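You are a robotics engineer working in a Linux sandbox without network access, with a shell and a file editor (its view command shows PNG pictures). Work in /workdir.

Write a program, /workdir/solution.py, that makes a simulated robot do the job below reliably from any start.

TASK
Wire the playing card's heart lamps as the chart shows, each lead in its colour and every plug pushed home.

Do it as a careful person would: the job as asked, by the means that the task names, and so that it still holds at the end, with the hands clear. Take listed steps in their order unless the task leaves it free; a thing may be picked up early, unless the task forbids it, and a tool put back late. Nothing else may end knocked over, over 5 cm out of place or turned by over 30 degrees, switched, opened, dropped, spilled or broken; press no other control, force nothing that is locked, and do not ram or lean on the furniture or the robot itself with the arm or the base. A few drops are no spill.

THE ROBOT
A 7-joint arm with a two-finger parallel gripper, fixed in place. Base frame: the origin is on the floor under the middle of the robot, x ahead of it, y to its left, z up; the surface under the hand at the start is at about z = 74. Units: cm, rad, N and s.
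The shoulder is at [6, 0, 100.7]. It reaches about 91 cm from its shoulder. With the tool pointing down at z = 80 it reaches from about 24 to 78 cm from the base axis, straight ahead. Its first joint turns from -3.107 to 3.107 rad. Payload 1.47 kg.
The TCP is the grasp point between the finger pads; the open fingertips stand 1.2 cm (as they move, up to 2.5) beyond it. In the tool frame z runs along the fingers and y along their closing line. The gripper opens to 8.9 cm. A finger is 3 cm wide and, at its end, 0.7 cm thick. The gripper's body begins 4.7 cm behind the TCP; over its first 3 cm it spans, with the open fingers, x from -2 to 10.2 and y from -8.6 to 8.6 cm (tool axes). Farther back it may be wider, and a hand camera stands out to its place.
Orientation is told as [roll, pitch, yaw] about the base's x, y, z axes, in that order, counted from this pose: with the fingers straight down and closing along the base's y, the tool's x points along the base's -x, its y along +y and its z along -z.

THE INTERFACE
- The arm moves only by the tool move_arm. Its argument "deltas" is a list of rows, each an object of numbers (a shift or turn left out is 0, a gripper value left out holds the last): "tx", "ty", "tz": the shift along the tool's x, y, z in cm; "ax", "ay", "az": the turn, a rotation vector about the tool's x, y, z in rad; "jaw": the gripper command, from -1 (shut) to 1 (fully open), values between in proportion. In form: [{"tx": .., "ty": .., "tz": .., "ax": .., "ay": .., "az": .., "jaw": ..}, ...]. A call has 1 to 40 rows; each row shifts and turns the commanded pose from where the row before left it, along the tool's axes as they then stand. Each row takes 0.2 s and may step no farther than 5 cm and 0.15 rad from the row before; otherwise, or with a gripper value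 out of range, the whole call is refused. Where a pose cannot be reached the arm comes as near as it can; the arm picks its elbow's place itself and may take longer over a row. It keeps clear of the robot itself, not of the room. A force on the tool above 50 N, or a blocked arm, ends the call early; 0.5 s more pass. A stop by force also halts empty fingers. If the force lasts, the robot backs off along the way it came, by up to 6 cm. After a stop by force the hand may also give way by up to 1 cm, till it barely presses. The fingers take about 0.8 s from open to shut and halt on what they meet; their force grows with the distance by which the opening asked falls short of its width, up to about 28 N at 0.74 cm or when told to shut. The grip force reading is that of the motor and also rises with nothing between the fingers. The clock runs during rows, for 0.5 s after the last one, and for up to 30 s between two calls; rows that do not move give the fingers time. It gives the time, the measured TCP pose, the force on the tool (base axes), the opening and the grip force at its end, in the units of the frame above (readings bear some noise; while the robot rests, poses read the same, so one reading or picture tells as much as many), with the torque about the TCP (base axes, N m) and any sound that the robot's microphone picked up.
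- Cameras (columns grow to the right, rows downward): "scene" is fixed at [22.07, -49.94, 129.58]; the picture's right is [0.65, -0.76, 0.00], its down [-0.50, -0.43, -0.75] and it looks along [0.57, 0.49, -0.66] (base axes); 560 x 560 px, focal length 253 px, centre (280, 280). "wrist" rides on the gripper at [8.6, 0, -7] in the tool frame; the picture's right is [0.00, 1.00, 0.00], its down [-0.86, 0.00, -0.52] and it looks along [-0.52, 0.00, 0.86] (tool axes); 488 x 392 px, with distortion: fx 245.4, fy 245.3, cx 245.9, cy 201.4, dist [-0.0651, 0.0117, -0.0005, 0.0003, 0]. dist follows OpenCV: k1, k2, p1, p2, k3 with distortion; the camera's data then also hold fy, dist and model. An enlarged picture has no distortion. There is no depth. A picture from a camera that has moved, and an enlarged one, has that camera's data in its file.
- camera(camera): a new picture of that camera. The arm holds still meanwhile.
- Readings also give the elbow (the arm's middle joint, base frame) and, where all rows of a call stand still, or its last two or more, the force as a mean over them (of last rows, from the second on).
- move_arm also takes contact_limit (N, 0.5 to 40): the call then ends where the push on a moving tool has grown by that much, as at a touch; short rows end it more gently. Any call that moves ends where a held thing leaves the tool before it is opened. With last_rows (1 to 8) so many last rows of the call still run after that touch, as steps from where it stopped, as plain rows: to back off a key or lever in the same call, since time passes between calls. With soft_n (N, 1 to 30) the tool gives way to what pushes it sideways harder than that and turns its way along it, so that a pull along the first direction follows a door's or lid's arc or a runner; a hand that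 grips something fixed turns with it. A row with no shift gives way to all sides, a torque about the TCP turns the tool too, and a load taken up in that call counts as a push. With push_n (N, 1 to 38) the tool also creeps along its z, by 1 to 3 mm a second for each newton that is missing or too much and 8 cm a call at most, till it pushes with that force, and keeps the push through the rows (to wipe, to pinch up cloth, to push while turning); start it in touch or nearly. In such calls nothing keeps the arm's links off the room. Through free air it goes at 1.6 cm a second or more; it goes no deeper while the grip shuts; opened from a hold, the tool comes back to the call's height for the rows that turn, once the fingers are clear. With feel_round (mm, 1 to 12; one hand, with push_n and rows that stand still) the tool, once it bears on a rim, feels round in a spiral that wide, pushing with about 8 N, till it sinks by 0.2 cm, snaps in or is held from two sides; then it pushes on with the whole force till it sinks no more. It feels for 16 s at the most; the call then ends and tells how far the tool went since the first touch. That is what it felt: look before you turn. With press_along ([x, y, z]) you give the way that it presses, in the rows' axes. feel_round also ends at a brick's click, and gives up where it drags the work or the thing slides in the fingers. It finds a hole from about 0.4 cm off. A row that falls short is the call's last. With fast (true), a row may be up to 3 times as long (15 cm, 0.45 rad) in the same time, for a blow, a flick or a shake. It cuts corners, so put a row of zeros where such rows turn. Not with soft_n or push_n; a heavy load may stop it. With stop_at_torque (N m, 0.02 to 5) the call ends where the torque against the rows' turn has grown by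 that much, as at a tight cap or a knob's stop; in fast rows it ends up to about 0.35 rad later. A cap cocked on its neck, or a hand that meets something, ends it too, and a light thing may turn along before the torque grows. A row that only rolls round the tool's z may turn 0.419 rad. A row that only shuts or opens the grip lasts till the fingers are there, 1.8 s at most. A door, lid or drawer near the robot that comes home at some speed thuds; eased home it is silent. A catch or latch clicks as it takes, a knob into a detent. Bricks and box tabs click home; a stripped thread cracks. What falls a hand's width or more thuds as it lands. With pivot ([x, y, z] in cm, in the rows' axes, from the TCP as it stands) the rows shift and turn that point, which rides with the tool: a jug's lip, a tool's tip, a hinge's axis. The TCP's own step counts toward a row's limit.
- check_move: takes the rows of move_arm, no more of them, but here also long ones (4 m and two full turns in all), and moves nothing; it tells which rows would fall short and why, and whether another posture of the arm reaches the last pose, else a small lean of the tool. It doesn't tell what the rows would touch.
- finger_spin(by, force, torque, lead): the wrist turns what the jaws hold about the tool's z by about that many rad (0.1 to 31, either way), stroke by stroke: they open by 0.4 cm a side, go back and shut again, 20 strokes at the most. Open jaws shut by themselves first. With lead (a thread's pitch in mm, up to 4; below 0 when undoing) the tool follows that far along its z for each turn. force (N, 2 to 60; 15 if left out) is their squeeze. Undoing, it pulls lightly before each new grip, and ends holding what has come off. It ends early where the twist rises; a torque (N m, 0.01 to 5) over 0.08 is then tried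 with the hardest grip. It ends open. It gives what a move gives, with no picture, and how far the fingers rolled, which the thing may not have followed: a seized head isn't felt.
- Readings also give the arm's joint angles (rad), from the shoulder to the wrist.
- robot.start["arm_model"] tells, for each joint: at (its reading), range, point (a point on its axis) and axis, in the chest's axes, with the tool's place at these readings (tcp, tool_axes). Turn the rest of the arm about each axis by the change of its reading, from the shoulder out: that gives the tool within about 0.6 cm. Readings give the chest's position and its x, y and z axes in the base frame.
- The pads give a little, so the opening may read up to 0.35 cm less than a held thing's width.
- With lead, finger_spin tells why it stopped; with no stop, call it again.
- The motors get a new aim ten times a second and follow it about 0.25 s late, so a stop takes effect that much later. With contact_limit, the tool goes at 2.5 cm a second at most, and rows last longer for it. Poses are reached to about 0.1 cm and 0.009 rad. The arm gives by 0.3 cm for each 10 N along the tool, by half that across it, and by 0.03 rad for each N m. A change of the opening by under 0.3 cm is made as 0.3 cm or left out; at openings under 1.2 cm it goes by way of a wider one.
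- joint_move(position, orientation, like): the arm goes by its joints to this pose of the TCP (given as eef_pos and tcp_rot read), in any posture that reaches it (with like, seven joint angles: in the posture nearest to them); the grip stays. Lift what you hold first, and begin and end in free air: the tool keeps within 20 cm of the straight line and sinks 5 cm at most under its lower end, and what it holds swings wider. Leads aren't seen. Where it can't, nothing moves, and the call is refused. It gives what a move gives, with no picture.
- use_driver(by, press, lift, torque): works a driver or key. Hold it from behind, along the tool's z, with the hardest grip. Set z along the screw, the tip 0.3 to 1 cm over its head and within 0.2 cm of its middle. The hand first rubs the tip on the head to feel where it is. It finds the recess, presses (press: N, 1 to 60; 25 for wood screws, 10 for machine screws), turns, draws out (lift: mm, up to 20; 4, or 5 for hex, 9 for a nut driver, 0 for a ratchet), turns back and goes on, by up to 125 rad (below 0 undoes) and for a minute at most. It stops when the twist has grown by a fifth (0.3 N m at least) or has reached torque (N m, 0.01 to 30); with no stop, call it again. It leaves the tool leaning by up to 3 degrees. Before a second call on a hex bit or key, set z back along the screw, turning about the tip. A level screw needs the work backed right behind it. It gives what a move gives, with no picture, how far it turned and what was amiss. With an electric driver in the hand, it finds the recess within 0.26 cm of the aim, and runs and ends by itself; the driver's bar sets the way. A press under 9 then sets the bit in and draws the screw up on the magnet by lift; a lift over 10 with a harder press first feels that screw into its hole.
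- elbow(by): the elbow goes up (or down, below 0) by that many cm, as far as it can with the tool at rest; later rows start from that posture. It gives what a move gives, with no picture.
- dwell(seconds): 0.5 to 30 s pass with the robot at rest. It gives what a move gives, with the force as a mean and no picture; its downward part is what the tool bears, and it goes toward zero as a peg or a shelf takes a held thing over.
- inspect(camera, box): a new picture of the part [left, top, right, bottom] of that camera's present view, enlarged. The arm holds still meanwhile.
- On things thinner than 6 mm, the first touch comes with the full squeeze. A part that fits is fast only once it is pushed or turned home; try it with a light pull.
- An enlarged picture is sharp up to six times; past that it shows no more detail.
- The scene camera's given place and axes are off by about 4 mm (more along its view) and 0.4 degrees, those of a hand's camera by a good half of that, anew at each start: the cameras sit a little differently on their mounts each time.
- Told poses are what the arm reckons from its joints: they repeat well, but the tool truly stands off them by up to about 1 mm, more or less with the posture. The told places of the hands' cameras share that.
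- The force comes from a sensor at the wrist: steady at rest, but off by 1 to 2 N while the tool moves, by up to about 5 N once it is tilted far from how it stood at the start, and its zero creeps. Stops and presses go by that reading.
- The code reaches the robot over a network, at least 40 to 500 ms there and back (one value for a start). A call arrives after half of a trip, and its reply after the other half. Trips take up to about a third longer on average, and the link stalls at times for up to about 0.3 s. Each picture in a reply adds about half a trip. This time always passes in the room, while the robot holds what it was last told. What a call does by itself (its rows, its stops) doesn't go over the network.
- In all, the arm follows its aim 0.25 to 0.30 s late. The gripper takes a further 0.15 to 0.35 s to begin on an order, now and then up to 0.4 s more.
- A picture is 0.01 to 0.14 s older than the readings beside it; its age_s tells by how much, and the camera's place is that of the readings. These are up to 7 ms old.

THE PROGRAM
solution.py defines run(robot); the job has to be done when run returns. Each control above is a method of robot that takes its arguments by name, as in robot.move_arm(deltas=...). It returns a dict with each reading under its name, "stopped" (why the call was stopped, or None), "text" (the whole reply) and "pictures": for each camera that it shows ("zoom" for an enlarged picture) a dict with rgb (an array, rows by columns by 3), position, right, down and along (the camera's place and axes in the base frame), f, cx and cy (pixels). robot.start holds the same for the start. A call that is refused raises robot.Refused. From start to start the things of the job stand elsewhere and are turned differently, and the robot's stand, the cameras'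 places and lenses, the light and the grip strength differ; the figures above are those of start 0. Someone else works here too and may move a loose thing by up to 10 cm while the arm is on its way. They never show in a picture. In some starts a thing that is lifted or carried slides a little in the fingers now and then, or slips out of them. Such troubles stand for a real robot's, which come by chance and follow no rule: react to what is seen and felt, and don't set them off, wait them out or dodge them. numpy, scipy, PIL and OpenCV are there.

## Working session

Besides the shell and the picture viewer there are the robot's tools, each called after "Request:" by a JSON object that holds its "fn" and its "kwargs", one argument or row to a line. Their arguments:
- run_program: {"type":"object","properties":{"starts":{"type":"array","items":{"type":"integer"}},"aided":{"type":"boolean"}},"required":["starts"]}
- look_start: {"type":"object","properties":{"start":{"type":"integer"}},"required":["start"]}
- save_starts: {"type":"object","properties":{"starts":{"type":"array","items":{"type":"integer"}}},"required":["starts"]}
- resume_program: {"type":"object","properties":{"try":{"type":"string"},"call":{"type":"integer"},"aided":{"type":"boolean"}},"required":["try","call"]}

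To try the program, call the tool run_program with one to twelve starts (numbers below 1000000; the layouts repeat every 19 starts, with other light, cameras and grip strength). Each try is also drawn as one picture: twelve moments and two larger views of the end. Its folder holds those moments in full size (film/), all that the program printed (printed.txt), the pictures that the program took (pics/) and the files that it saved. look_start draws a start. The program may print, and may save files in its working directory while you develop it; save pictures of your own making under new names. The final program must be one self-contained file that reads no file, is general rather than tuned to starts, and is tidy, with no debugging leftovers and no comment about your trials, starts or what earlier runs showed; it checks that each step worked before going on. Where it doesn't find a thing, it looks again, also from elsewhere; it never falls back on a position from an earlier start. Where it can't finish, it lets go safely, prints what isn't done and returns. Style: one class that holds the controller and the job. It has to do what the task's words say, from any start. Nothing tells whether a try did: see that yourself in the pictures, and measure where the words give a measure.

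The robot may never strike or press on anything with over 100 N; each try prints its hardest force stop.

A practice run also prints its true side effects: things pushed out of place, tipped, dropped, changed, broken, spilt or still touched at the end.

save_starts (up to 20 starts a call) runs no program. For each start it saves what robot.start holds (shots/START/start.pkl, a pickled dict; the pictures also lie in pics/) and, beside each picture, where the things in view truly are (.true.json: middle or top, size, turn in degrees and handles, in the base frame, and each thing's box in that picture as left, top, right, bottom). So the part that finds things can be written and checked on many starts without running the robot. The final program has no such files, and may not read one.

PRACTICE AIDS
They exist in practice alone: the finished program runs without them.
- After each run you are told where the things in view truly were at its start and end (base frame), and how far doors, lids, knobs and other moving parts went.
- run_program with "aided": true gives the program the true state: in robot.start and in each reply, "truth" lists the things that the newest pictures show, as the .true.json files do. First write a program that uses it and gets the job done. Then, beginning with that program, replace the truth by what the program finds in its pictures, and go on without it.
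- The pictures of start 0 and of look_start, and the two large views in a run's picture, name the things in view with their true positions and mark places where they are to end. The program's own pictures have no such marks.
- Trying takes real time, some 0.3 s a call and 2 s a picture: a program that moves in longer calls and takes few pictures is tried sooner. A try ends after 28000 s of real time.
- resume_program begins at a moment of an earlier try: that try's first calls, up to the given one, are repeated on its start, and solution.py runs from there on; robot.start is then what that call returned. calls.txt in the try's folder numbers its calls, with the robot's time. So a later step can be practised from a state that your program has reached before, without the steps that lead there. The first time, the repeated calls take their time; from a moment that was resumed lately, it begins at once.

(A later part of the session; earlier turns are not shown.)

View /workdir/tmp/m.png

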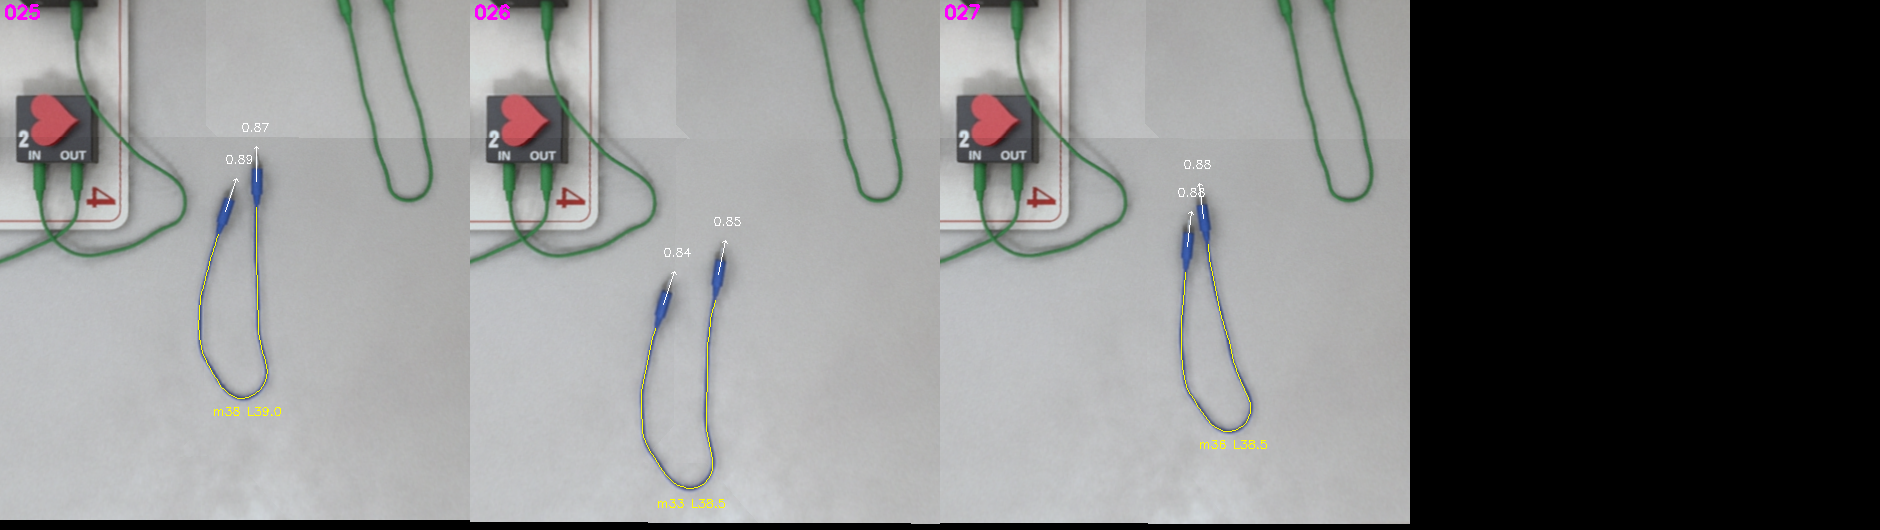

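```bash
cd /workdir && wc -l src/*.py && cat build.sh && cat src/a_head.py src/b_arm.py
```

```text
  136 src/a_head.py
  168 src/b_arm.py
  174 src/c_cam.py
  172 src/d_leads.py
  373 src/e_pick.py
  191 src/f_insert.py
  169 src/g_job.py
 1383 total
#!/bin/bash
cd /workdir; cat src/*.py > core.py
if [ "$1" = final ]; then cp core.py solution.py; else cat core.py dev.py $1 > solution.py; fi
python3 -m py_compile solution.py && wc -l solution.py
"""Wire the heart lamps of the playing card as its chart shows.

Lengths are in cm, angles in rad, forces in N, and places in the robot's base frame.
"""
from types import SimpleNamespace as Item

import cv2
import numpy as np
from scipy import ndimage, optimize
from scipy.spatial.transform import Rotation


class CardWirer:
    """Controller and job: finds the card and the leads and plugs each lead in at both ends."""

    # The chart: each lead's colour and the two sockets that it joins, in working order.
    CHART = (('green', '2 OUT', '3 IN'), ('green', '3 OUT', '4 IN'), ('green', '2 IN', '1 OUT'),
             ('red', 'battery', 'controller POWER'), ('blue', 'button', 'controller BUTTON'),
             ('green', '1 IN', 'controller OUT'))

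    # The card in its own frame: the origin is on the table under the middle of the front
    # modules' socket faces, x points into the sockets and y to the left.
    SOCKETS = {'3 IN': (0, 16.2), '3 OUT': (0, 12.6), 'battery': (0, 4.2), 'button': (0, -4.7),
               '2 IN': (0, -12.6), '2 OUT': (0, -16.2), '4 IN': (15.6, 16.2),
               'controller POWER': (15.6, 3.6), 'controller BUTTON': (15.6, 0),
               'controller OUT': (15.6, -3.6), '1 IN': (15.6, -12.6), '1 OUT': (15.6, -16.2)}
    MODULES = ((0, 14.4, 6.8), (0, 4.2, 6.8), (0, -4.7, 4.8), (0, -14.4, 6.8),
               (15.6, 14.4, 6.8), (15.6, 0, 10.8), (15.6, -14.4, 6.8))     # face x, y, width
    MODULE_DEPTH, MODULE_TOP, SOCKET_HEIGHT = 6.2, 3.6, 2.0
    CARD_X, CARD_Y, CARD_TOP = (-6.8, 22.4), 20.2, 0.6
    RING = {'red': 0.36, 'green': 0.26, 'blue': 0.26}       # radius of the ring round a socket

    # A lead. A plug's place is the middle of its body; its axis points towards its pin.
    CABLE, BODY, RADIUS, BOOT = 40.0, 2.8, 0.58, 1.2
    PIN = {'red': 1.0, 'green': 1.4, 'blue': 1.4}
    PIN_RADIUS = {'red': 0.275, 'green': 0.175, 'blue': 0.175}
    CHANNEL = {'red': 0, 'green': 1, 'blue': 2}
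    TINT = {'red': 0.5, 'green': 0.24, 'blue': 0.33}        # its channel's lead over the others

    # The robot.
    FINGER = 2.54               # fingertips beyond the TCP when they hold a plug
    EYE = np.array([8.57, 0.0, -6.99])      # the wrist camera as built, in the tool's axes
    VIEW = np.array([[0, 1, 0], [-0.856, 0, -0.517], [-0.517, 0, 0.856]])   # right, down, along
    WRIST_LIMIT = 2.95          # the last joint is kept this side of its stop
    REACH = 70.5                # from the shoulder, at table height with the fingers down
    AHEAD = 0.55                # a held plug's middle lies this far ahead of the TCP
    STIFFNESS = 24.0            # N for each cm that the arm's aim runs ahead in a level push
    UP = np.array([0.0, 0.0, 1.0])
    CELL = 0.1                  # side of a map cell

    class Failed(Exception):
        """A step did not work."""

    def __init__(self, robot):
        self.robot = robot
        self.snapped = False            # whether a plug was heard to snap home
        self.note(robot.start)
        self.aimed = self.pos           # where the arm was last told to be
        model, chest = robot.start['arm_model'], np.array(robot.start['chest position'])
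        self.arm = Item(at=np.array(model['at']), range=np.array(model['range']),
                        points=np.array(model['point']) + chest,
                        axes=np.array([self.unit(a) for a in model['axis']]),
                        tcp=np.array(model['tcp']) + chest, tool=np.array(model['tool_axes']).T)
        self.shoulder = self.arm.points[1]
        self.table = 74.0               # as stated; refined by touch
        self.eye = self.EYE             # refined by a look at the fingers
        self.white = np.ones(3)
        self.card = None
        self.seated = {}                # socket -> colour of the plug in it
        self.felt = {}                  # socket -> its place as felt and seen from close by
        self.home = {}                  # socket -> where its plug was seen once it was home
        self.map = None
        self.held = None                # the plug in the fingers
        self.tried = []                 # places where a grip has failed

    # ------------------------------------------------------------------ geometry

    @staticmethod
    def unit(vector):
        return np.asarray(vector, float) / np.linalg.norm(vector, axis=-1, keepdims=True)

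    @staticmethod
    def wrap(angle):
        return (angle + np.pi) % (2 * np.pi) - np.pi

    @staticmethod
    def heading(yaw, rise=0.0):
        return np.stack(np.broadcast_arrays(np.cos(yaw) * np.cos(rise),
                                            np.sin(yaw) * np.cos(rise), np.sin(rise)), -1)

    @staticmethod
    def attitude(yaw, lean=0.0, roll=0.0):
        """Tool axes with the hand facing yaw, the fingers leaning that way and rolled about it."""
        return Rotation.from_euler('yxz', [-lean, roll, yaw]).as_matrix() @ np.diag([-1.0, 1, -1])

    @staticmethod
    def yaw_of(rot):
        return np.arctan2(-rot[0, 1], rot[1, 1])

    @staticmethod
    def on_level(eye, points, z):
        """Where the rays from an eye through points meet the level z."""
        return eye + (points - eye) * ((z - eye[2]) / (points[..., 2] - eye[2]))[..., None]

    def bearing(self, points):
        return np.arctan2(points[..., 1] - self.shoulder[1], points[..., 0] - self.shoulder[0])

    def radius(self, points):
        return np.linalg.norm(points[..., :2] - self.shoulder[:2], axis=-1)

    def from_card(self, x, y, z=0.0, card=None):
        cx, cy, yaw = self.card if card is None else card
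        c, s = np.cos(yaw), np.sin(yaw)
        return np.stack(np.broadcast_arrays(cx + c * x - s * y, cy + s * x + c * y,
                                            self.table + z), -1)

    def to_card(self, points):
        cx, cy, yaw = self.card
        x, y = points[..., 0] - cx, points[..., 1] - cy
        return np.cos(yaw) * x + np.sin(yaw) * y, np.cos(yaw) * y - np.sin(yaw) * x

    def socket(self, name):
        return self.from_card(*self.SOCKETS[name], self.SOCKET_HEIGHT)

    def off_card(self, points):
        """Distance of points from the card; negative on it."""
        x, y = self.to_card(points)
        return np.maximum(np.maximum(self.CARD_X[0] - x, x - self.CARD_X[1]), abs(y) - self.CARD_Y)

    def off_modules(self, points):
        """Distance of points from the nearest module; negative over one."""
        x, y = self.to_card(points)
        return np.min([np.maximum(np.maximum(face - x, x - face - self.MODULE_DEPTH),
                                  abs(y - middle) - width / 2)
                       for face, middle, width in self.MODULES], 0)

    # ------------------------------------------------------------------ arm

    def note(self, reply):
        self.reply = reply
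        self.pos = np.array(reply['eef_pos'], float)
        self.rot = Rotation.from_euler('xyz', reply['tcp_rot']).as_matrix() @ self.attitude(0)
        self.joints = np.array(reply['joint angles'], float)
        self.opening = reply['opening']
        self.snapped |= 'snap' in reply['text']
        return reply

    def forward(self, joints):
        """Tool place, tool axes and Jacobian at these joint angles."""
        turn, shift, points, axes = np.eye(3), np.zeros(3), [], []
        for point, axis, angle in zip(self.arm.points, self.arm.axes, joints - self.arm.at):
            points.append(turn @ point + shift)
            axes.append(turn @ axis)
            step = cv2.Rodrigues(axes[-1] * angle)[0]
            turn, shift = step @ turn, step @ (shift - points[-1]) + points[-1]
        pos = turn @ self.arm.tcp + shift
        jacobian = np.vstack([np.cross(axes, pos - np.array(points)).T, 30 * np.array(axes).T])
        return pos, turn @ self.arm.tool, jacobian

    def inverse(self, pos, rot, joints, fixed):
        """Joint angles for a pose, with one joint left as it is; None if there are none."""
        joints, free = np.array(joints, float), np.arange(7) != fixed
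        for _ in range(40):
            at, axes, jacobian = self.forward(joints)
            error = np.r_[pos - at, 30 * Rotation.from_matrix(rot @ axes.T).as_rotvec()]
            if np.linalg.norm(error) < 0.02:
                return joints
            jacobian = jacobian[:, free]
            step = jacobian.T @ np.linalg.solve(jacobian @ jacobian.T + 0.5 * np.eye(6), error)
            joints[free] += step * min(1, 0.3 / abs(step).max())
        return None

    def wrist_angle(self, pos, rot, near=0.0):
        """The last joint's angle for a pose with the elbow upright: the value nearest to near."""
        return near + self.wrap(np.pi + self.bearing(pos) - self.yaw_of(rot) - near)

    def posture(self, pos, rot, near=0.0):
        """Joint angles for a pose, with the wrist wound as near to near as the pose allows.

        The elbow swings out as far as keeps the last joint off its stop. Gives None where
        that is not enough or the pose is out of reach.
        """
        guess = [self.bearing(pos), 0.4, 0, 1.5, 0, 1.2, self.wrist_angle(pos, rot, near)]
        joints = self.inverse(pos, rot, guess, 2)
        if joints is None or abs(joints[6]) > self.WRIST_LIMIT + 0.65:
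            return None
        while joints is not None and abs(joints[6]) > self.WRIST_LIMIT + 1e-6:
            joints[6] = np.sign(joints[6]) * max(self.WRIST_LIMIT, abs(joints[6]) - 0.08)
            joints = self.inverse(pos, rot, joints, 6)
        if joints is None or joints[3] < 0.35:
            return None
        inside = (joints > self.arm.range[:, 0] + 0.05) & (joints < self.arm.range[:, 1] - 0.05)
        return joints if inside.all() else None

    def feasible(self, pos, rot, near, height):
        """Whether the wrist can be wound so at a pose and up to that height over it."""
        return all(self.posture(pos + rise * self.UP, rot, near) is not None for rise in (0, height))

    def swing(self, pos, rot, near=0.0):
        """Go through free air by the joints, by way of a halfway posture if need be."""
        joints = self.posture(pos, rot, near)
        if joints is None:
            raise self.Failed('a pose is out of reach')
        for share in (1, 0.5, 1, 0.5, 1):
            target = self.joints + share * (joints - self.joints)
            place, axes = pos, rot
            if share < 1:
                place, axes, _ = self.forward(target)
                place[2] = max(place[2], pos[2], self.pos[2]) + 2
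            angles = Rotation.from_matrix(axes @ self.attitude(0)).as_euler('xyz')
            try:
                self.note(self.robot.joint_move(position=place.tolist(), orientation=angles.tolist(),
                                                like=target.tolist()))
            except self.robot.Refused:
                continue
            self.aimed = self.pos
            if self.reply['stopped']:
                break
            if np.linalg.norm(self.pos - pos) < 1 and share == 1:
                return
        raise self.Failed('a move fell short')

    def move(self, pos, rot=None, step=4.0, limit=None):
        """Go in a straight line, step cm a row; tells whether the move ran to its end."""
        rot = self.rot if rot is None else rot
        shift, turn = pos - self.aimed, Rotation.from_matrix(self.rot.T @ rot).as_rotvec()
        count = int(max(np.linalg.norm(shift) / step, np.linalg.norm(turn) / 0.12)) + 1
        rows = []
        for row in range(count):
            axes = self.rot @ Rotation.from_rotvec(turn * row / count).as_matrix()
            values = np.r_[axes.T @ shift, turn] / count
            rows.append(dict(zip(('tx', 'ty', 'tz', 'ax', 'ay', 'az'), values.tolist())))
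        guard = {} if limit is None else {'contact_limit': float(limit)}
        for first in range(0, len(rows), 40):
            if self.note(self.robot.move_arm(deltas=rows[first:first + 40], **guard))['stopped']:
                self.aimed = self.pos
                return False
        self.aimed = pos + 0.4 * (self.pos - pos)
        return True

    def ease_wrist(self):
        """Let the elbow swing out farther till the last joint is off its stop."""
        for _ in range(3):
            if abs(self.joints[6]) < self.WRIST_LIMIT + 0.03:
                return
            self.note(self.robot.elbow(by=-2.0))

    def approach(self, pos, rot, limit=5):
        """Go to a near pose, where nothing should be in the way."""
        for _ in range(2):
            if self.move(pos, rot, step=0.5, limit=limit):
                return
        raise self.Failed('something is in the way')

    def touch(self, way, distance, expected=np.inf):
        """Creep along way till the tool bears on something; tells whether it does.

        A stop short of the expected distance counts only if a second try ends there too.
        """
        start, rot = self.pos, self.rot
        goal = self.aimed + way * distance
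        while not self.move(goal, rot, step=0.13, limit=2.5):
            gone = (self.pos - start) @ way
            if gone > expected - 0.15:
                return True
            expected, last = np.inf, gone
            if self.move(goal, rot, step=0.13, limit=2.5):
                break
            if (self.pos - start) @ way < last + 0.08:
                return True
        return False

    def lift(self, height):
        """Go straight up till the fingertips are that high over the table.

        An empty hand that is held back gives way, so that a loop of cable slides off its finger.
        """
        limit = 8 if self.held else 5
        for _ in range(5):
            rise = self.table + self.FINGER + height - self.pos[2]
            if rise < 0.3 or self.move(self.aimed + rise * self.UP, step=1.5, limit=limit) or self.held:
                return
            if np.linalg.norm(self.reply['force']) > 2.5:
                self.give_way()

    def give_way(self):
        """Follow the level pull of a cable; a faint pull is taken to come from the card."""
        pull = self.reply['force'] + 1.5 * self.unit(self.from_card(8, 0, self.pos[2] - self.table) - self.pos)
        self.move(self.aimed + 4 * self.unit(pull * [1, 1, 0]), step=1.0, limit=5)

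    def grip(self, width):
        if abs(width - self.opening) > 0.15:
            self.note(self.robot.move_arm(deltas=[{'jaw': width / 4.45 - 1}]))

    def shut_empty(self):
        """Rise and shut the fingers, shedding a cable that has stayed between them."""
        for height in (11, 11, 14, 17):
            self.lift(height)
            self.grip(0)
            if self.opening < 0.1:
                return
            self.grip(3.0)
            self.give_way()
```

```bash
cd /workdir && cat src/c_cam.py
```

```text
    # ------------------------------------------------------------------ pictures

    def shoot(self, box):
        """An enlarged picture of a part of the wrist camera's view; it also renews the tool's pose."""
        reply = self.robot.inspect(camera='wrist', box=[int(round(edge)) for edge in box])
        picture = reply['pictures']['zoom']
        axes = np.array([picture['right'], picture['down'], picture['along']])
        self.rot = Rotation.from_matrix(axes.T @ self.VIEW).as_matrix()
        self.pos = np.array(picture['position']) - self.rot @ self.EYE
        return Item(rgb=np.asarray(picture['rgb'], np.float32), f=picture['f'],
                    centre=np.array([picture['cx'], picture['cy']]),
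                    eye=self.pos + self.rot @ self.eye, axes=self.VIEW @ self.rot.T)

    def shoot_at(self, point, zoom):
        """A picture round a point in the room."""
        seen = self.VIEW @ (self.rot.T @ (point - self.pos) - self.eye)
        half = np.array([244, 196]) / zoom
        middle = np.array([246, 201]) + 245 * seen[:2] / max(seen[2], 1)
        middle = np.clip(middle, half, np.array([488, 392]) - half)
        return self.shoot(np.r_[middle - half, middle + half])

    @staticmethod
    def project(picture, points):
        """Pixel places of points, with pixel centres at whole numbers."""
        seen = (points - picture.eye) @ picture.axes.T
        return picture.f * seen[..., :2] / np.maximum(seen[..., 2:], 1e-3) + picture.centre - 0.5

    def sample(self, picture, points):
        """The picture's values at a grid of points in the room."""
        pixels = self.project(picture, points).astype(np.float32)
        return cv2.remap(picture.rgb, pixels, None, cv2.INTER_LINEAR)

    def tint(self, rgb, colour):
        """How far the colour's channel leads the other two in a white-balanced picture."""
        channel = self.CHANNEL[colour]
        return rgb[..., channel] - np.maximum(rgb[..., channel - 1], rgb[..., channel - 2])

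    def chroma(self, picture, colour):
        """A close picture as 1 where it has the colour and 0 where not."""
        tint = self.tint(cv2.GaussianBlur(picture.rgb, (0, 0), 1.0) / self.white, colour)
        full = np.clip(np.percentile(tint, 99), 0.5 * self.TINT[colour], 1.2 * self.TINT[colour])
        return np.clip(tint / full, 0, 1).astype(np.float32)

    def contrast(self, picture, image, points, outward):
        """How much greater the image is just inside of outline points than just outside."""
        pixels = self.project(picture, np.stack([points - outward, points + outward]))
        inside, outside = ndimage.map_coordinates(image, [pixels[..., 1], pixels[..., 0]],
                                                  order=1, mode='nearest')
        return inside - outside

    @staticmethod
    def soften(picture, image, width, point):
        """The image blurred by a width in cm, as seen at the distance of a point."""
        return cv2.GaussianBlur(image, (0, 0), width * picture.f / np.linalg.norm(point - picture.eye))

    @staticmethod
    def grid(*ranges):
        return np.stack(np.meshgrid(*ranges, indexing='ij'), -1).reshape(-1, len(ranges))

    @staticmethod
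    def polish(score, start, steps):
        """The best values near start for a score that takes rows of values."""
        simplex = np.vstack([start, start + np.diag(steps)])
        result = optimize.minimize(lambda values: -score(values[None])[0], start, method='Nelder-Mead',
                                   options=dict(initial_simplex=simplex, xatol=2e-3, fatol=1e-4))
        return result.x, -result.fun

    def overview(self, y):
        """Pictures of the table from one eye, high over the line y."""
        eye = np.array([54.0, y, self.table + 45])
        self.shut_empty()
        pictures = []
        for lean in (0, 0.63):
            rot = self.attitude(np.pi, -lean)
            self.swing(eye - rot @ self.EYE, rot)
            pictures += [self.shoot((left, 0, left + 280, 225)) for left in (0, 208)]
        return pictures

    def mosaic(self, pictures, height):
        """The pictures laid onto a level plane: its points, its colours and where it is seen."""
        eye = pictures[0].eye
        x, y = np.meshgrid(np.arange(20, 98, self.CELL), eye[1] + np.arange(-44, 44, self.CELL),
                           indexing='ij')
        points = np.stack([x, y, np.full_like(x, self.table + height)], -1)
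        rgb, best = np.zeros(points.shape, np.float32), np.zeros(x.shape)
        for picture in pictures:
            pixels = self.project(picture, points)
            inset = np.minimum(pixels, np.array(picture.rgb.shape[1::-1]) - 1 - pixels).min(-1)
            better = inset > best
            rgb[better], best[better] = self.sample(picture, points)[better], inset[better]
        return points, rgb, best > 0

    # ------------------------------------------------------------------ card

    def silhouettes(self, card, eye, corner, shape):
        """The modules as the eye would see them, on a mosaic at the height of their tops."""
        image = np.zeros(shape, np.float32)
        for face, middle, width in self.MODULES:
            x, y, z = np.meshgrid([face, face + self.MODULE_DEPTH],
                                  [middle - width / 2, middle + width / 2],
                                  [self.CARD_TOP, self.MODULE_TOP])
            box = self.from_card(x, y, z, card).reshape(-1, 3)
            flat = self.on_level(eye, box, self.table + self.MODULE_TOP)
            cells = (flat - corner)[:, 1::-1] / self.CELL
            cv2.fillConvexPoly(image, cv2.convexHull(np.int32(cells * 16)), 1, shift=4)
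        return image

    def match_card(self, pictures):
        """The card's pose by its dark modules, and how well they match."""
        points, rgb, seen = self.mosaic(pictures, self.MODULE_TOP)
        self.white = np.median(rgb[seen], 0)
        dark = np.clip(2.2 - 3 * (rgb / self.white).min(-1), 0, 1) * seen
        dark = cv2.morphologyEx(dark.astype(np.float32), cv2.MORPH_CLOSE, np.ones((5, 5)))
        card, score = np.array([pictures[0].eye[0], pictures[0].eye[1], 0.0]), 0
        for turns in (np.arange(-0.4, 0.41, 0.04), np.arange(-0.03, 0.031, 0.005)):
            corner, trials = np.r_[card[:2] - [8, 25], 0], []
            for yaw in card[2] + turns:
                model = self.silhouettes(np.r_[card[:2], yaw], pictures[0].eye, corner, (370, 500))
                _, match, _, cell = cv2.minMaxLoc(cv2.matchTemplate(dark, model,
                                                                    cv2.TM_CCOEFF_NORMED))
                trials.append((match, *(points[cell[1], cell[0], :2] + [8, 25]), yaw))
            score, *card = max(trials)
            card = np.array(card)
        return card, score

    def find_card(self):
        for y in (0, 20, -20, 0):
            pictures = self.overview(y)
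            card, score = self.match_card(pictures)
            if score > 0.7:
                self.card = card
                self.draw_map(pictures)
                return
        raise self.Failed('the card was not found')

    def fit_fingers(self, picture, opening):
        """The shift of the camera that lays the fingertips onto their outline, and the fit."""
        half = opening / 2
        marks = [((1.55, side * (half + y), 2.4), (0, 0, 1)) for side in (-1, 1)
                 for y in (0.3, 0.37, 0.45, 0.53, 0.6)]
        marks += [((1.55, side * (half + 0.745), z), (0, side, 0)) for side in (-1, 1)
                  for z in (1.4, 1.6, 1.8, 2.0, 2.2)]
        points = self.pos + np.array([point for point, _ in marks]) @ self.rot.T
        outward = np.array([way for _, way in marks]) @ self.rot.T
        grey = picture.rgb.max(-1)
        dark = np.clip(1.6 - 2 * grey / np.percentile(grey, 70), 0, 1)

        def score(shifts, gap=0.05, image=self.soften(picture, dark, 0.04, points[0])):
            moved = points - (shifts @ self.rot.T)[:, None]
            return self.contrast(picture, image, moved, gap * outward).mean(-1)

        shifts = self.grid(*[np.arange(-0.8, 0.81, 0.08)] * 3)
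        return self.polish(score, shifts[score(shifts, 0.08).argmax()], [0.05] * 3)

    def calibrate(self):
        """Over bare table: find the camera's true place by the fingers, then feel the table."""
        spots = self.grid(np.arange(36, 42), np.arange(-15, 16), [self.table])
        spots = spots[np.argsort(-np.minimum(self.on_map(self.room(), spots), 12)
                                 + 0.01 * abs(spots[:, 1] - self.card[1]))]
        rot = self.attitude(np.pi)
        for height in (11, 8, 14):
            self.swing(spots[0] + self.UP * (self.FINGER + height), rot)
            self.grip(4.0)
            opening = np.mean([self.note(self.robot.dwell(seconds=0.5))['opening'] for _ in range(4)])
            shift, fit = self.fit_fingers(self.shoot((146, 190, 346, 350)), opening)
            if fit > 0.4:
                self.eye = self.eye + shift
                break
        self.grip(2.2)
        self.approach(spots[0] + self.UP * (self.FINGER + 1.5), rot)
        if not self.touch(-self.UP, 4):
            raise self.Failed('the table was not felt')
        self.table = self.pos[2] - self.FINGER
```

```bash
cd /workdir && cat src/d_leads.py
```

```text
    # ------------------------------------------------------------------ leads

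    def draw_map(self, pictures):
        """A map of how much of each cell is covered by a lead of each colour.

        The chart behind the card is left out, and so are patches wider than plugs.
        """
        points, rgb, seen = self.mosaic(pictures, 0.4)
        rgb, eye = rgb / self.white.astype(np.float32), pictures[0].eye
        coarse = cv2.resize(rgb.min(-1), None, fx=0.2, fy=0.2, interpolation=cv2.INTER_AREA)
        light = ndimage.gaussian_filter(ndimage.grey_closing(coarse, 21), 2)
        light = np.maximum(cv2.resize(light, seen.shape[::-1]), 0.35)
        (x, y), (eye_x, eye_y) = self.to_card(points), self.to_card(eye)
        front = self.CARD_X[1] + 4.5
        passing = eye_y + (y - eye_y) * (front - eye_x) / (np.maximum(x, front) - eye_x)
        seen &= (x < front) | (np.minimum(abs(y), abs(passing)) > self.CARD_Y + 2)
        lamps = self.off_modules(points + 0.1 * (eye - points)) < 0.5
        disc, cover = cv2.getStructuringElement(cv2.MORPH_ELLIPSE, (25, 25)), {}
        for colour in self.CHANNEL:
            tint = cv2.GaussianBlur(self.tint(rgb, colour) / light, (0, 0), 0.7)
            tint = np.clip(tint / self.TINT[colour], 0, 1)
            narrow, wide = (cv2.morphologyEx(tint, cv2.MORPH_TOPHAT, shape)
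                            for shape in (disc, np.ones((35, 35))))
            cover[colour] = np.where(lamps, narrow, wide) * seen
        self.map = Item(corner=points[0, 0], eye=eye, cover=cover)

    def on_map(self, image, points):
        cells = (points[..., :2] - self.map.corner[:2]) / self.CELL
        return ndimage.map_coordinates(image, np.moveaxis(cells, -1, 0), order=1)

    def plug_kernel(self, yaw):
        """Weights that score a plug's body, its boot and the free room beside and before it."""
        x, y = np.mgrid[-35:36, -35:36] * self.CELL
        along = x * np.cos(yaw) + y * np.sin(yaw)
        side = abs(y * np.cos(yaw) - x * np.sin(yaw))
        parts = ((0.7, (abs(along) < 1.3) & (side < 0.5) & (side > 0.25)),
                 (0.1, (abs(along) < 1.3) & (side < 0.25)),
                 (0.2, (abs(along + 2.3) < 0.8) & (side < 0.2)),
                 (-0.5, (abs(along) < 1.4) & (abs(side - 1.0) < 0.2)),
                 (-0.2, (abs(along + 2.5) < 0.5) & (abs(side - 0.7) < 0.2)),
                 (-0.5, (abs(along - 2.3) < 0.5) & (side < 0.5)))
        return sum(weight * part / part.sum() for weight, part in parts).astype(np.float32)

    def find_plugs(self, colour):
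        """The loose plugs of a colour on the map."""
        cover = self.map.cover[colour]
        thick = ndimage.uniform_filter(cover, 9)
        kernels = [(yaw, self.plug_kernel(yaw)) for yaw in np.arange(-np.pi, np.pi, np.pi / 30)]
        padded, trials = np.pad(cover, 45), []
        while thick.max() > 0.62 and len(trials) < 60:
            row, column = np.unravel_index(thick.argmax(), thick.shape)
            thick[max(row - 10, 0):row + 11, max(column - 10, 0):column + 11] = 0
            patch, best = padded[row:row + 91, column:column + 91], (-1,)
            for yaw, kernel in kernels:
                _, score, _, cell = cv2.minMaxLoc(cv2.matchTemplate(patch, kernel, cv2.TM_CCORR))
                best = max(best, (score, row + cell[1] - 10, column + cell[0] - 10, yaw))
            trials.append(best)
        plugs = []
        taken = [self.seated_end(name) for name in self.seated]
        for score, row, column, yaw in sorted(trials, reverse=True):
            pos = self.map.corner + [row * self.CELL, column * self.CELL, 0]
            if score > 0.5 and not any(self.overlaps(pos, other) for other in taken + plugs):
                plugs.append(Item(colour=colour, pos=pos, yaw=yaw, score=score, socket=None))
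        return plugs

    def overlaps(self, pos, plug):
        along, across = (self.heading(plug.yaw + np.array([0, np.pi / 2])) @ (pos - plug.pos))
        return -3.2 < along < 2.4 and abs(across) < 0.95

    def seated_end(self, name):
        pos = self.socket(name) - self.heading(self.card[2]) * self.BODY / 2
        return Item(colour=self.seated[name], yaw=self.card[2], score=1.0, socket=name,
                    pos=self.on_level(self.map.eye, pos, self.map.corner[2]))

    def trace(self, start, ends):
        """Follow the cable from a plug; gives the cheapest course to each end that it meets,
        and the first stretch of it that is plain to see.

        Courses are scored by how well they keep on the colour, how little they bend and
        how near their length comes to a lead's.
        """
        step, turns = 0.5, np.array([0, .05, -.05, .12, -.12, .22, -.22, .34, -.34, .5, -.5])
        ridge = ndimage.gaussian_filter(self.map.cover[start.colour], 1.0)
        tail = self.BODY / 2 + self.BOOT
        place = (start.pos - tail * self.heading(start.yaw))[None, :2] + np.outer(
            [-0.2, 0, 0.2], self.heading(start.yaw + np.pi / 2)[:2])
        yaw, cost, bend = np.full(3, start.yaw + np.pi), np.zeros(3), np.zeros(3)
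        layers, found, sure = [(place, None)], {}, 1
        for count in range(1, int((self.CABLE + 5) / step)):
            parent = np.repeat(np.arange(len(yaw)), len(turns))
            turn = np.tile(turns, len(yaw))
            yaw = yaw[parent] + turn
            place = place[parent] + step * np.c_[np.cos(yaw), np.sin(yaw)]
            miss = 1 - np.minimum(self.on_map(ridge, place) / 0.7, 1)
            cost = cost[parent] + 1.5 * miss ** 2 + 3 * turn ** 2 + 4 * (turn - bend[parent]) ** 2
            order = np.argsort(cost)
            key = np.c_[place / 0.15, self.wrap(yaw) / 0.12].round() @ [1e7, 1e3, 1]
            keep = order[np.sort(np.unique(key[order], return_index=True)[1])[:700]]
            place, yaw, cost, bend = place[keep], yaw[keep], cost[keep], turn[keep]
            layers.append((place, parent[keep]))
            sure = count if cost[0] < 8 and count * step < 25 else sure
            short = self.CABLE - count * step
            for index, end in enumerate(ends):
                slack = 3.0 if (start.socket or end.socket) and short > 0 else 1.0
                gap = np.linalg.norm(place - (end.pos - tail * self.heading(end.yaw))[:2], axis=1)
                total = (cost + 4 * gap ** 2 + 6 * self.wrap(yaw - end.yaw) ** 2
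                         + min(0.5 * (short / slack) ** 2, 10 + abs(short)))
                if end is not start and total.min() < found.get(index, (60,))[0]:
                    found[index] = (total.min(), count, total.argmin())

        def course(count, node):
            nodes = []
            for places, parents in layers[count::-1]:
                nodes.append(places[node])
                node = None if parents is None else parents[node]
            return np.array(nodes[::-1])

        return ({index: (total, course(count, node)) for index, (total, count, node) in found.items()},
                course(sure, 0))

    def pairings(self, indices, costs):
        """Every way to pair ends, with its cost; the diagonal holds the cost of staying single."""
        if not indices:
            return [(0.0, [])]
        first, rest = indices[0], indices[1:]
        ways = [(cost + costs[first, first], pairs) for cost, pairs in self.pairings(rest, costs)]
        for other in rest:
            if costs[first, other] < costs[first, first] + costs[other, other]:
                ways += [(cost + costs[first, other], pairs + [(first, other)])
                         for cost, pairs in self.pairings([i for i in rest if i != other], costs)]
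        return ways

    def find_leads(self, colour, anchor=None):
        """The ends of a colour on the map, each with its mate and its cable's course.

        anchor names the socket that holds a lead by one end. An end's margin is low
        where another pairing explains the map nearly as well.
        """
        ends = self.find_plugs(colour)[:9] + ([self.seated_end(anchor)] if anchor else [])
        costs, courses = np.full((len(ends), len(ends)), np.inf), {}
        for first, end in enumerate(ends):
            costs[first, first] = np.interp(end.score, [0.5, 0.8], [0, 22])
            found, end.course = self.trace(end, ends)
            end.mate, end.margin = None, 0.0
            for other, (cost, course) in found.items():
                if cost < costs[first, other]:
                    costs[first, other] = costs[other, first] = cost
                    courses[first, other], courses[other, first] = course, course[::-1]
        ways = sorted(self.pairings(list(range(len(ends))), costs))
        for pair in ways[0][1]:
            margin = next(cost for cost, pairs in ways if pair not in pairs) - ways[0][0]
            for first, other in (pair, pair[::-1]):
                ends[first].mate, ends[first].course = ends[other], courses[first, other]
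                ends[first].margin = margin
        return [end for end in ends if end.mate or end.score > 0.75]

    def room(self, own=None):
        """A map of the distance to the nearest lead, leaving out the lead of the end own."""
        taken = np.uint8(np.max(list(self.map.cover.values()), 0) > 0.45)
        if own:
            mine = np.zeros_like(taken)
            strokes = [(own.course, 1.0)] + [
                (end.pos[:2] + np.outer([-2.0, 1.2], self.heading(end.yaw)[:2]), 1.8)
                for end in (own, own.mate) if end]
            for line, width in strokes:
                cells = np.int32((line - self.map.corner[:2])[:, ::-1] / self.CELL + 0.5)
                cv2.polylines(mine, [cells], False, 1, int(width / self.CELL))
            others = [cover for colour, cover in self.map.cover.items() if colour != own.colour]
            taken[(mine > 0) & (np.max(others, 0) < 0.45)] = 0
        taken = cv2.morphologyEx(taken, cv2.MORPH_OPEN, np.ones((2, 2), np.uint8))
        return cv2.distanceTransform(1 - taken, cv2.DIST_L2, 5) * self.CELL
```

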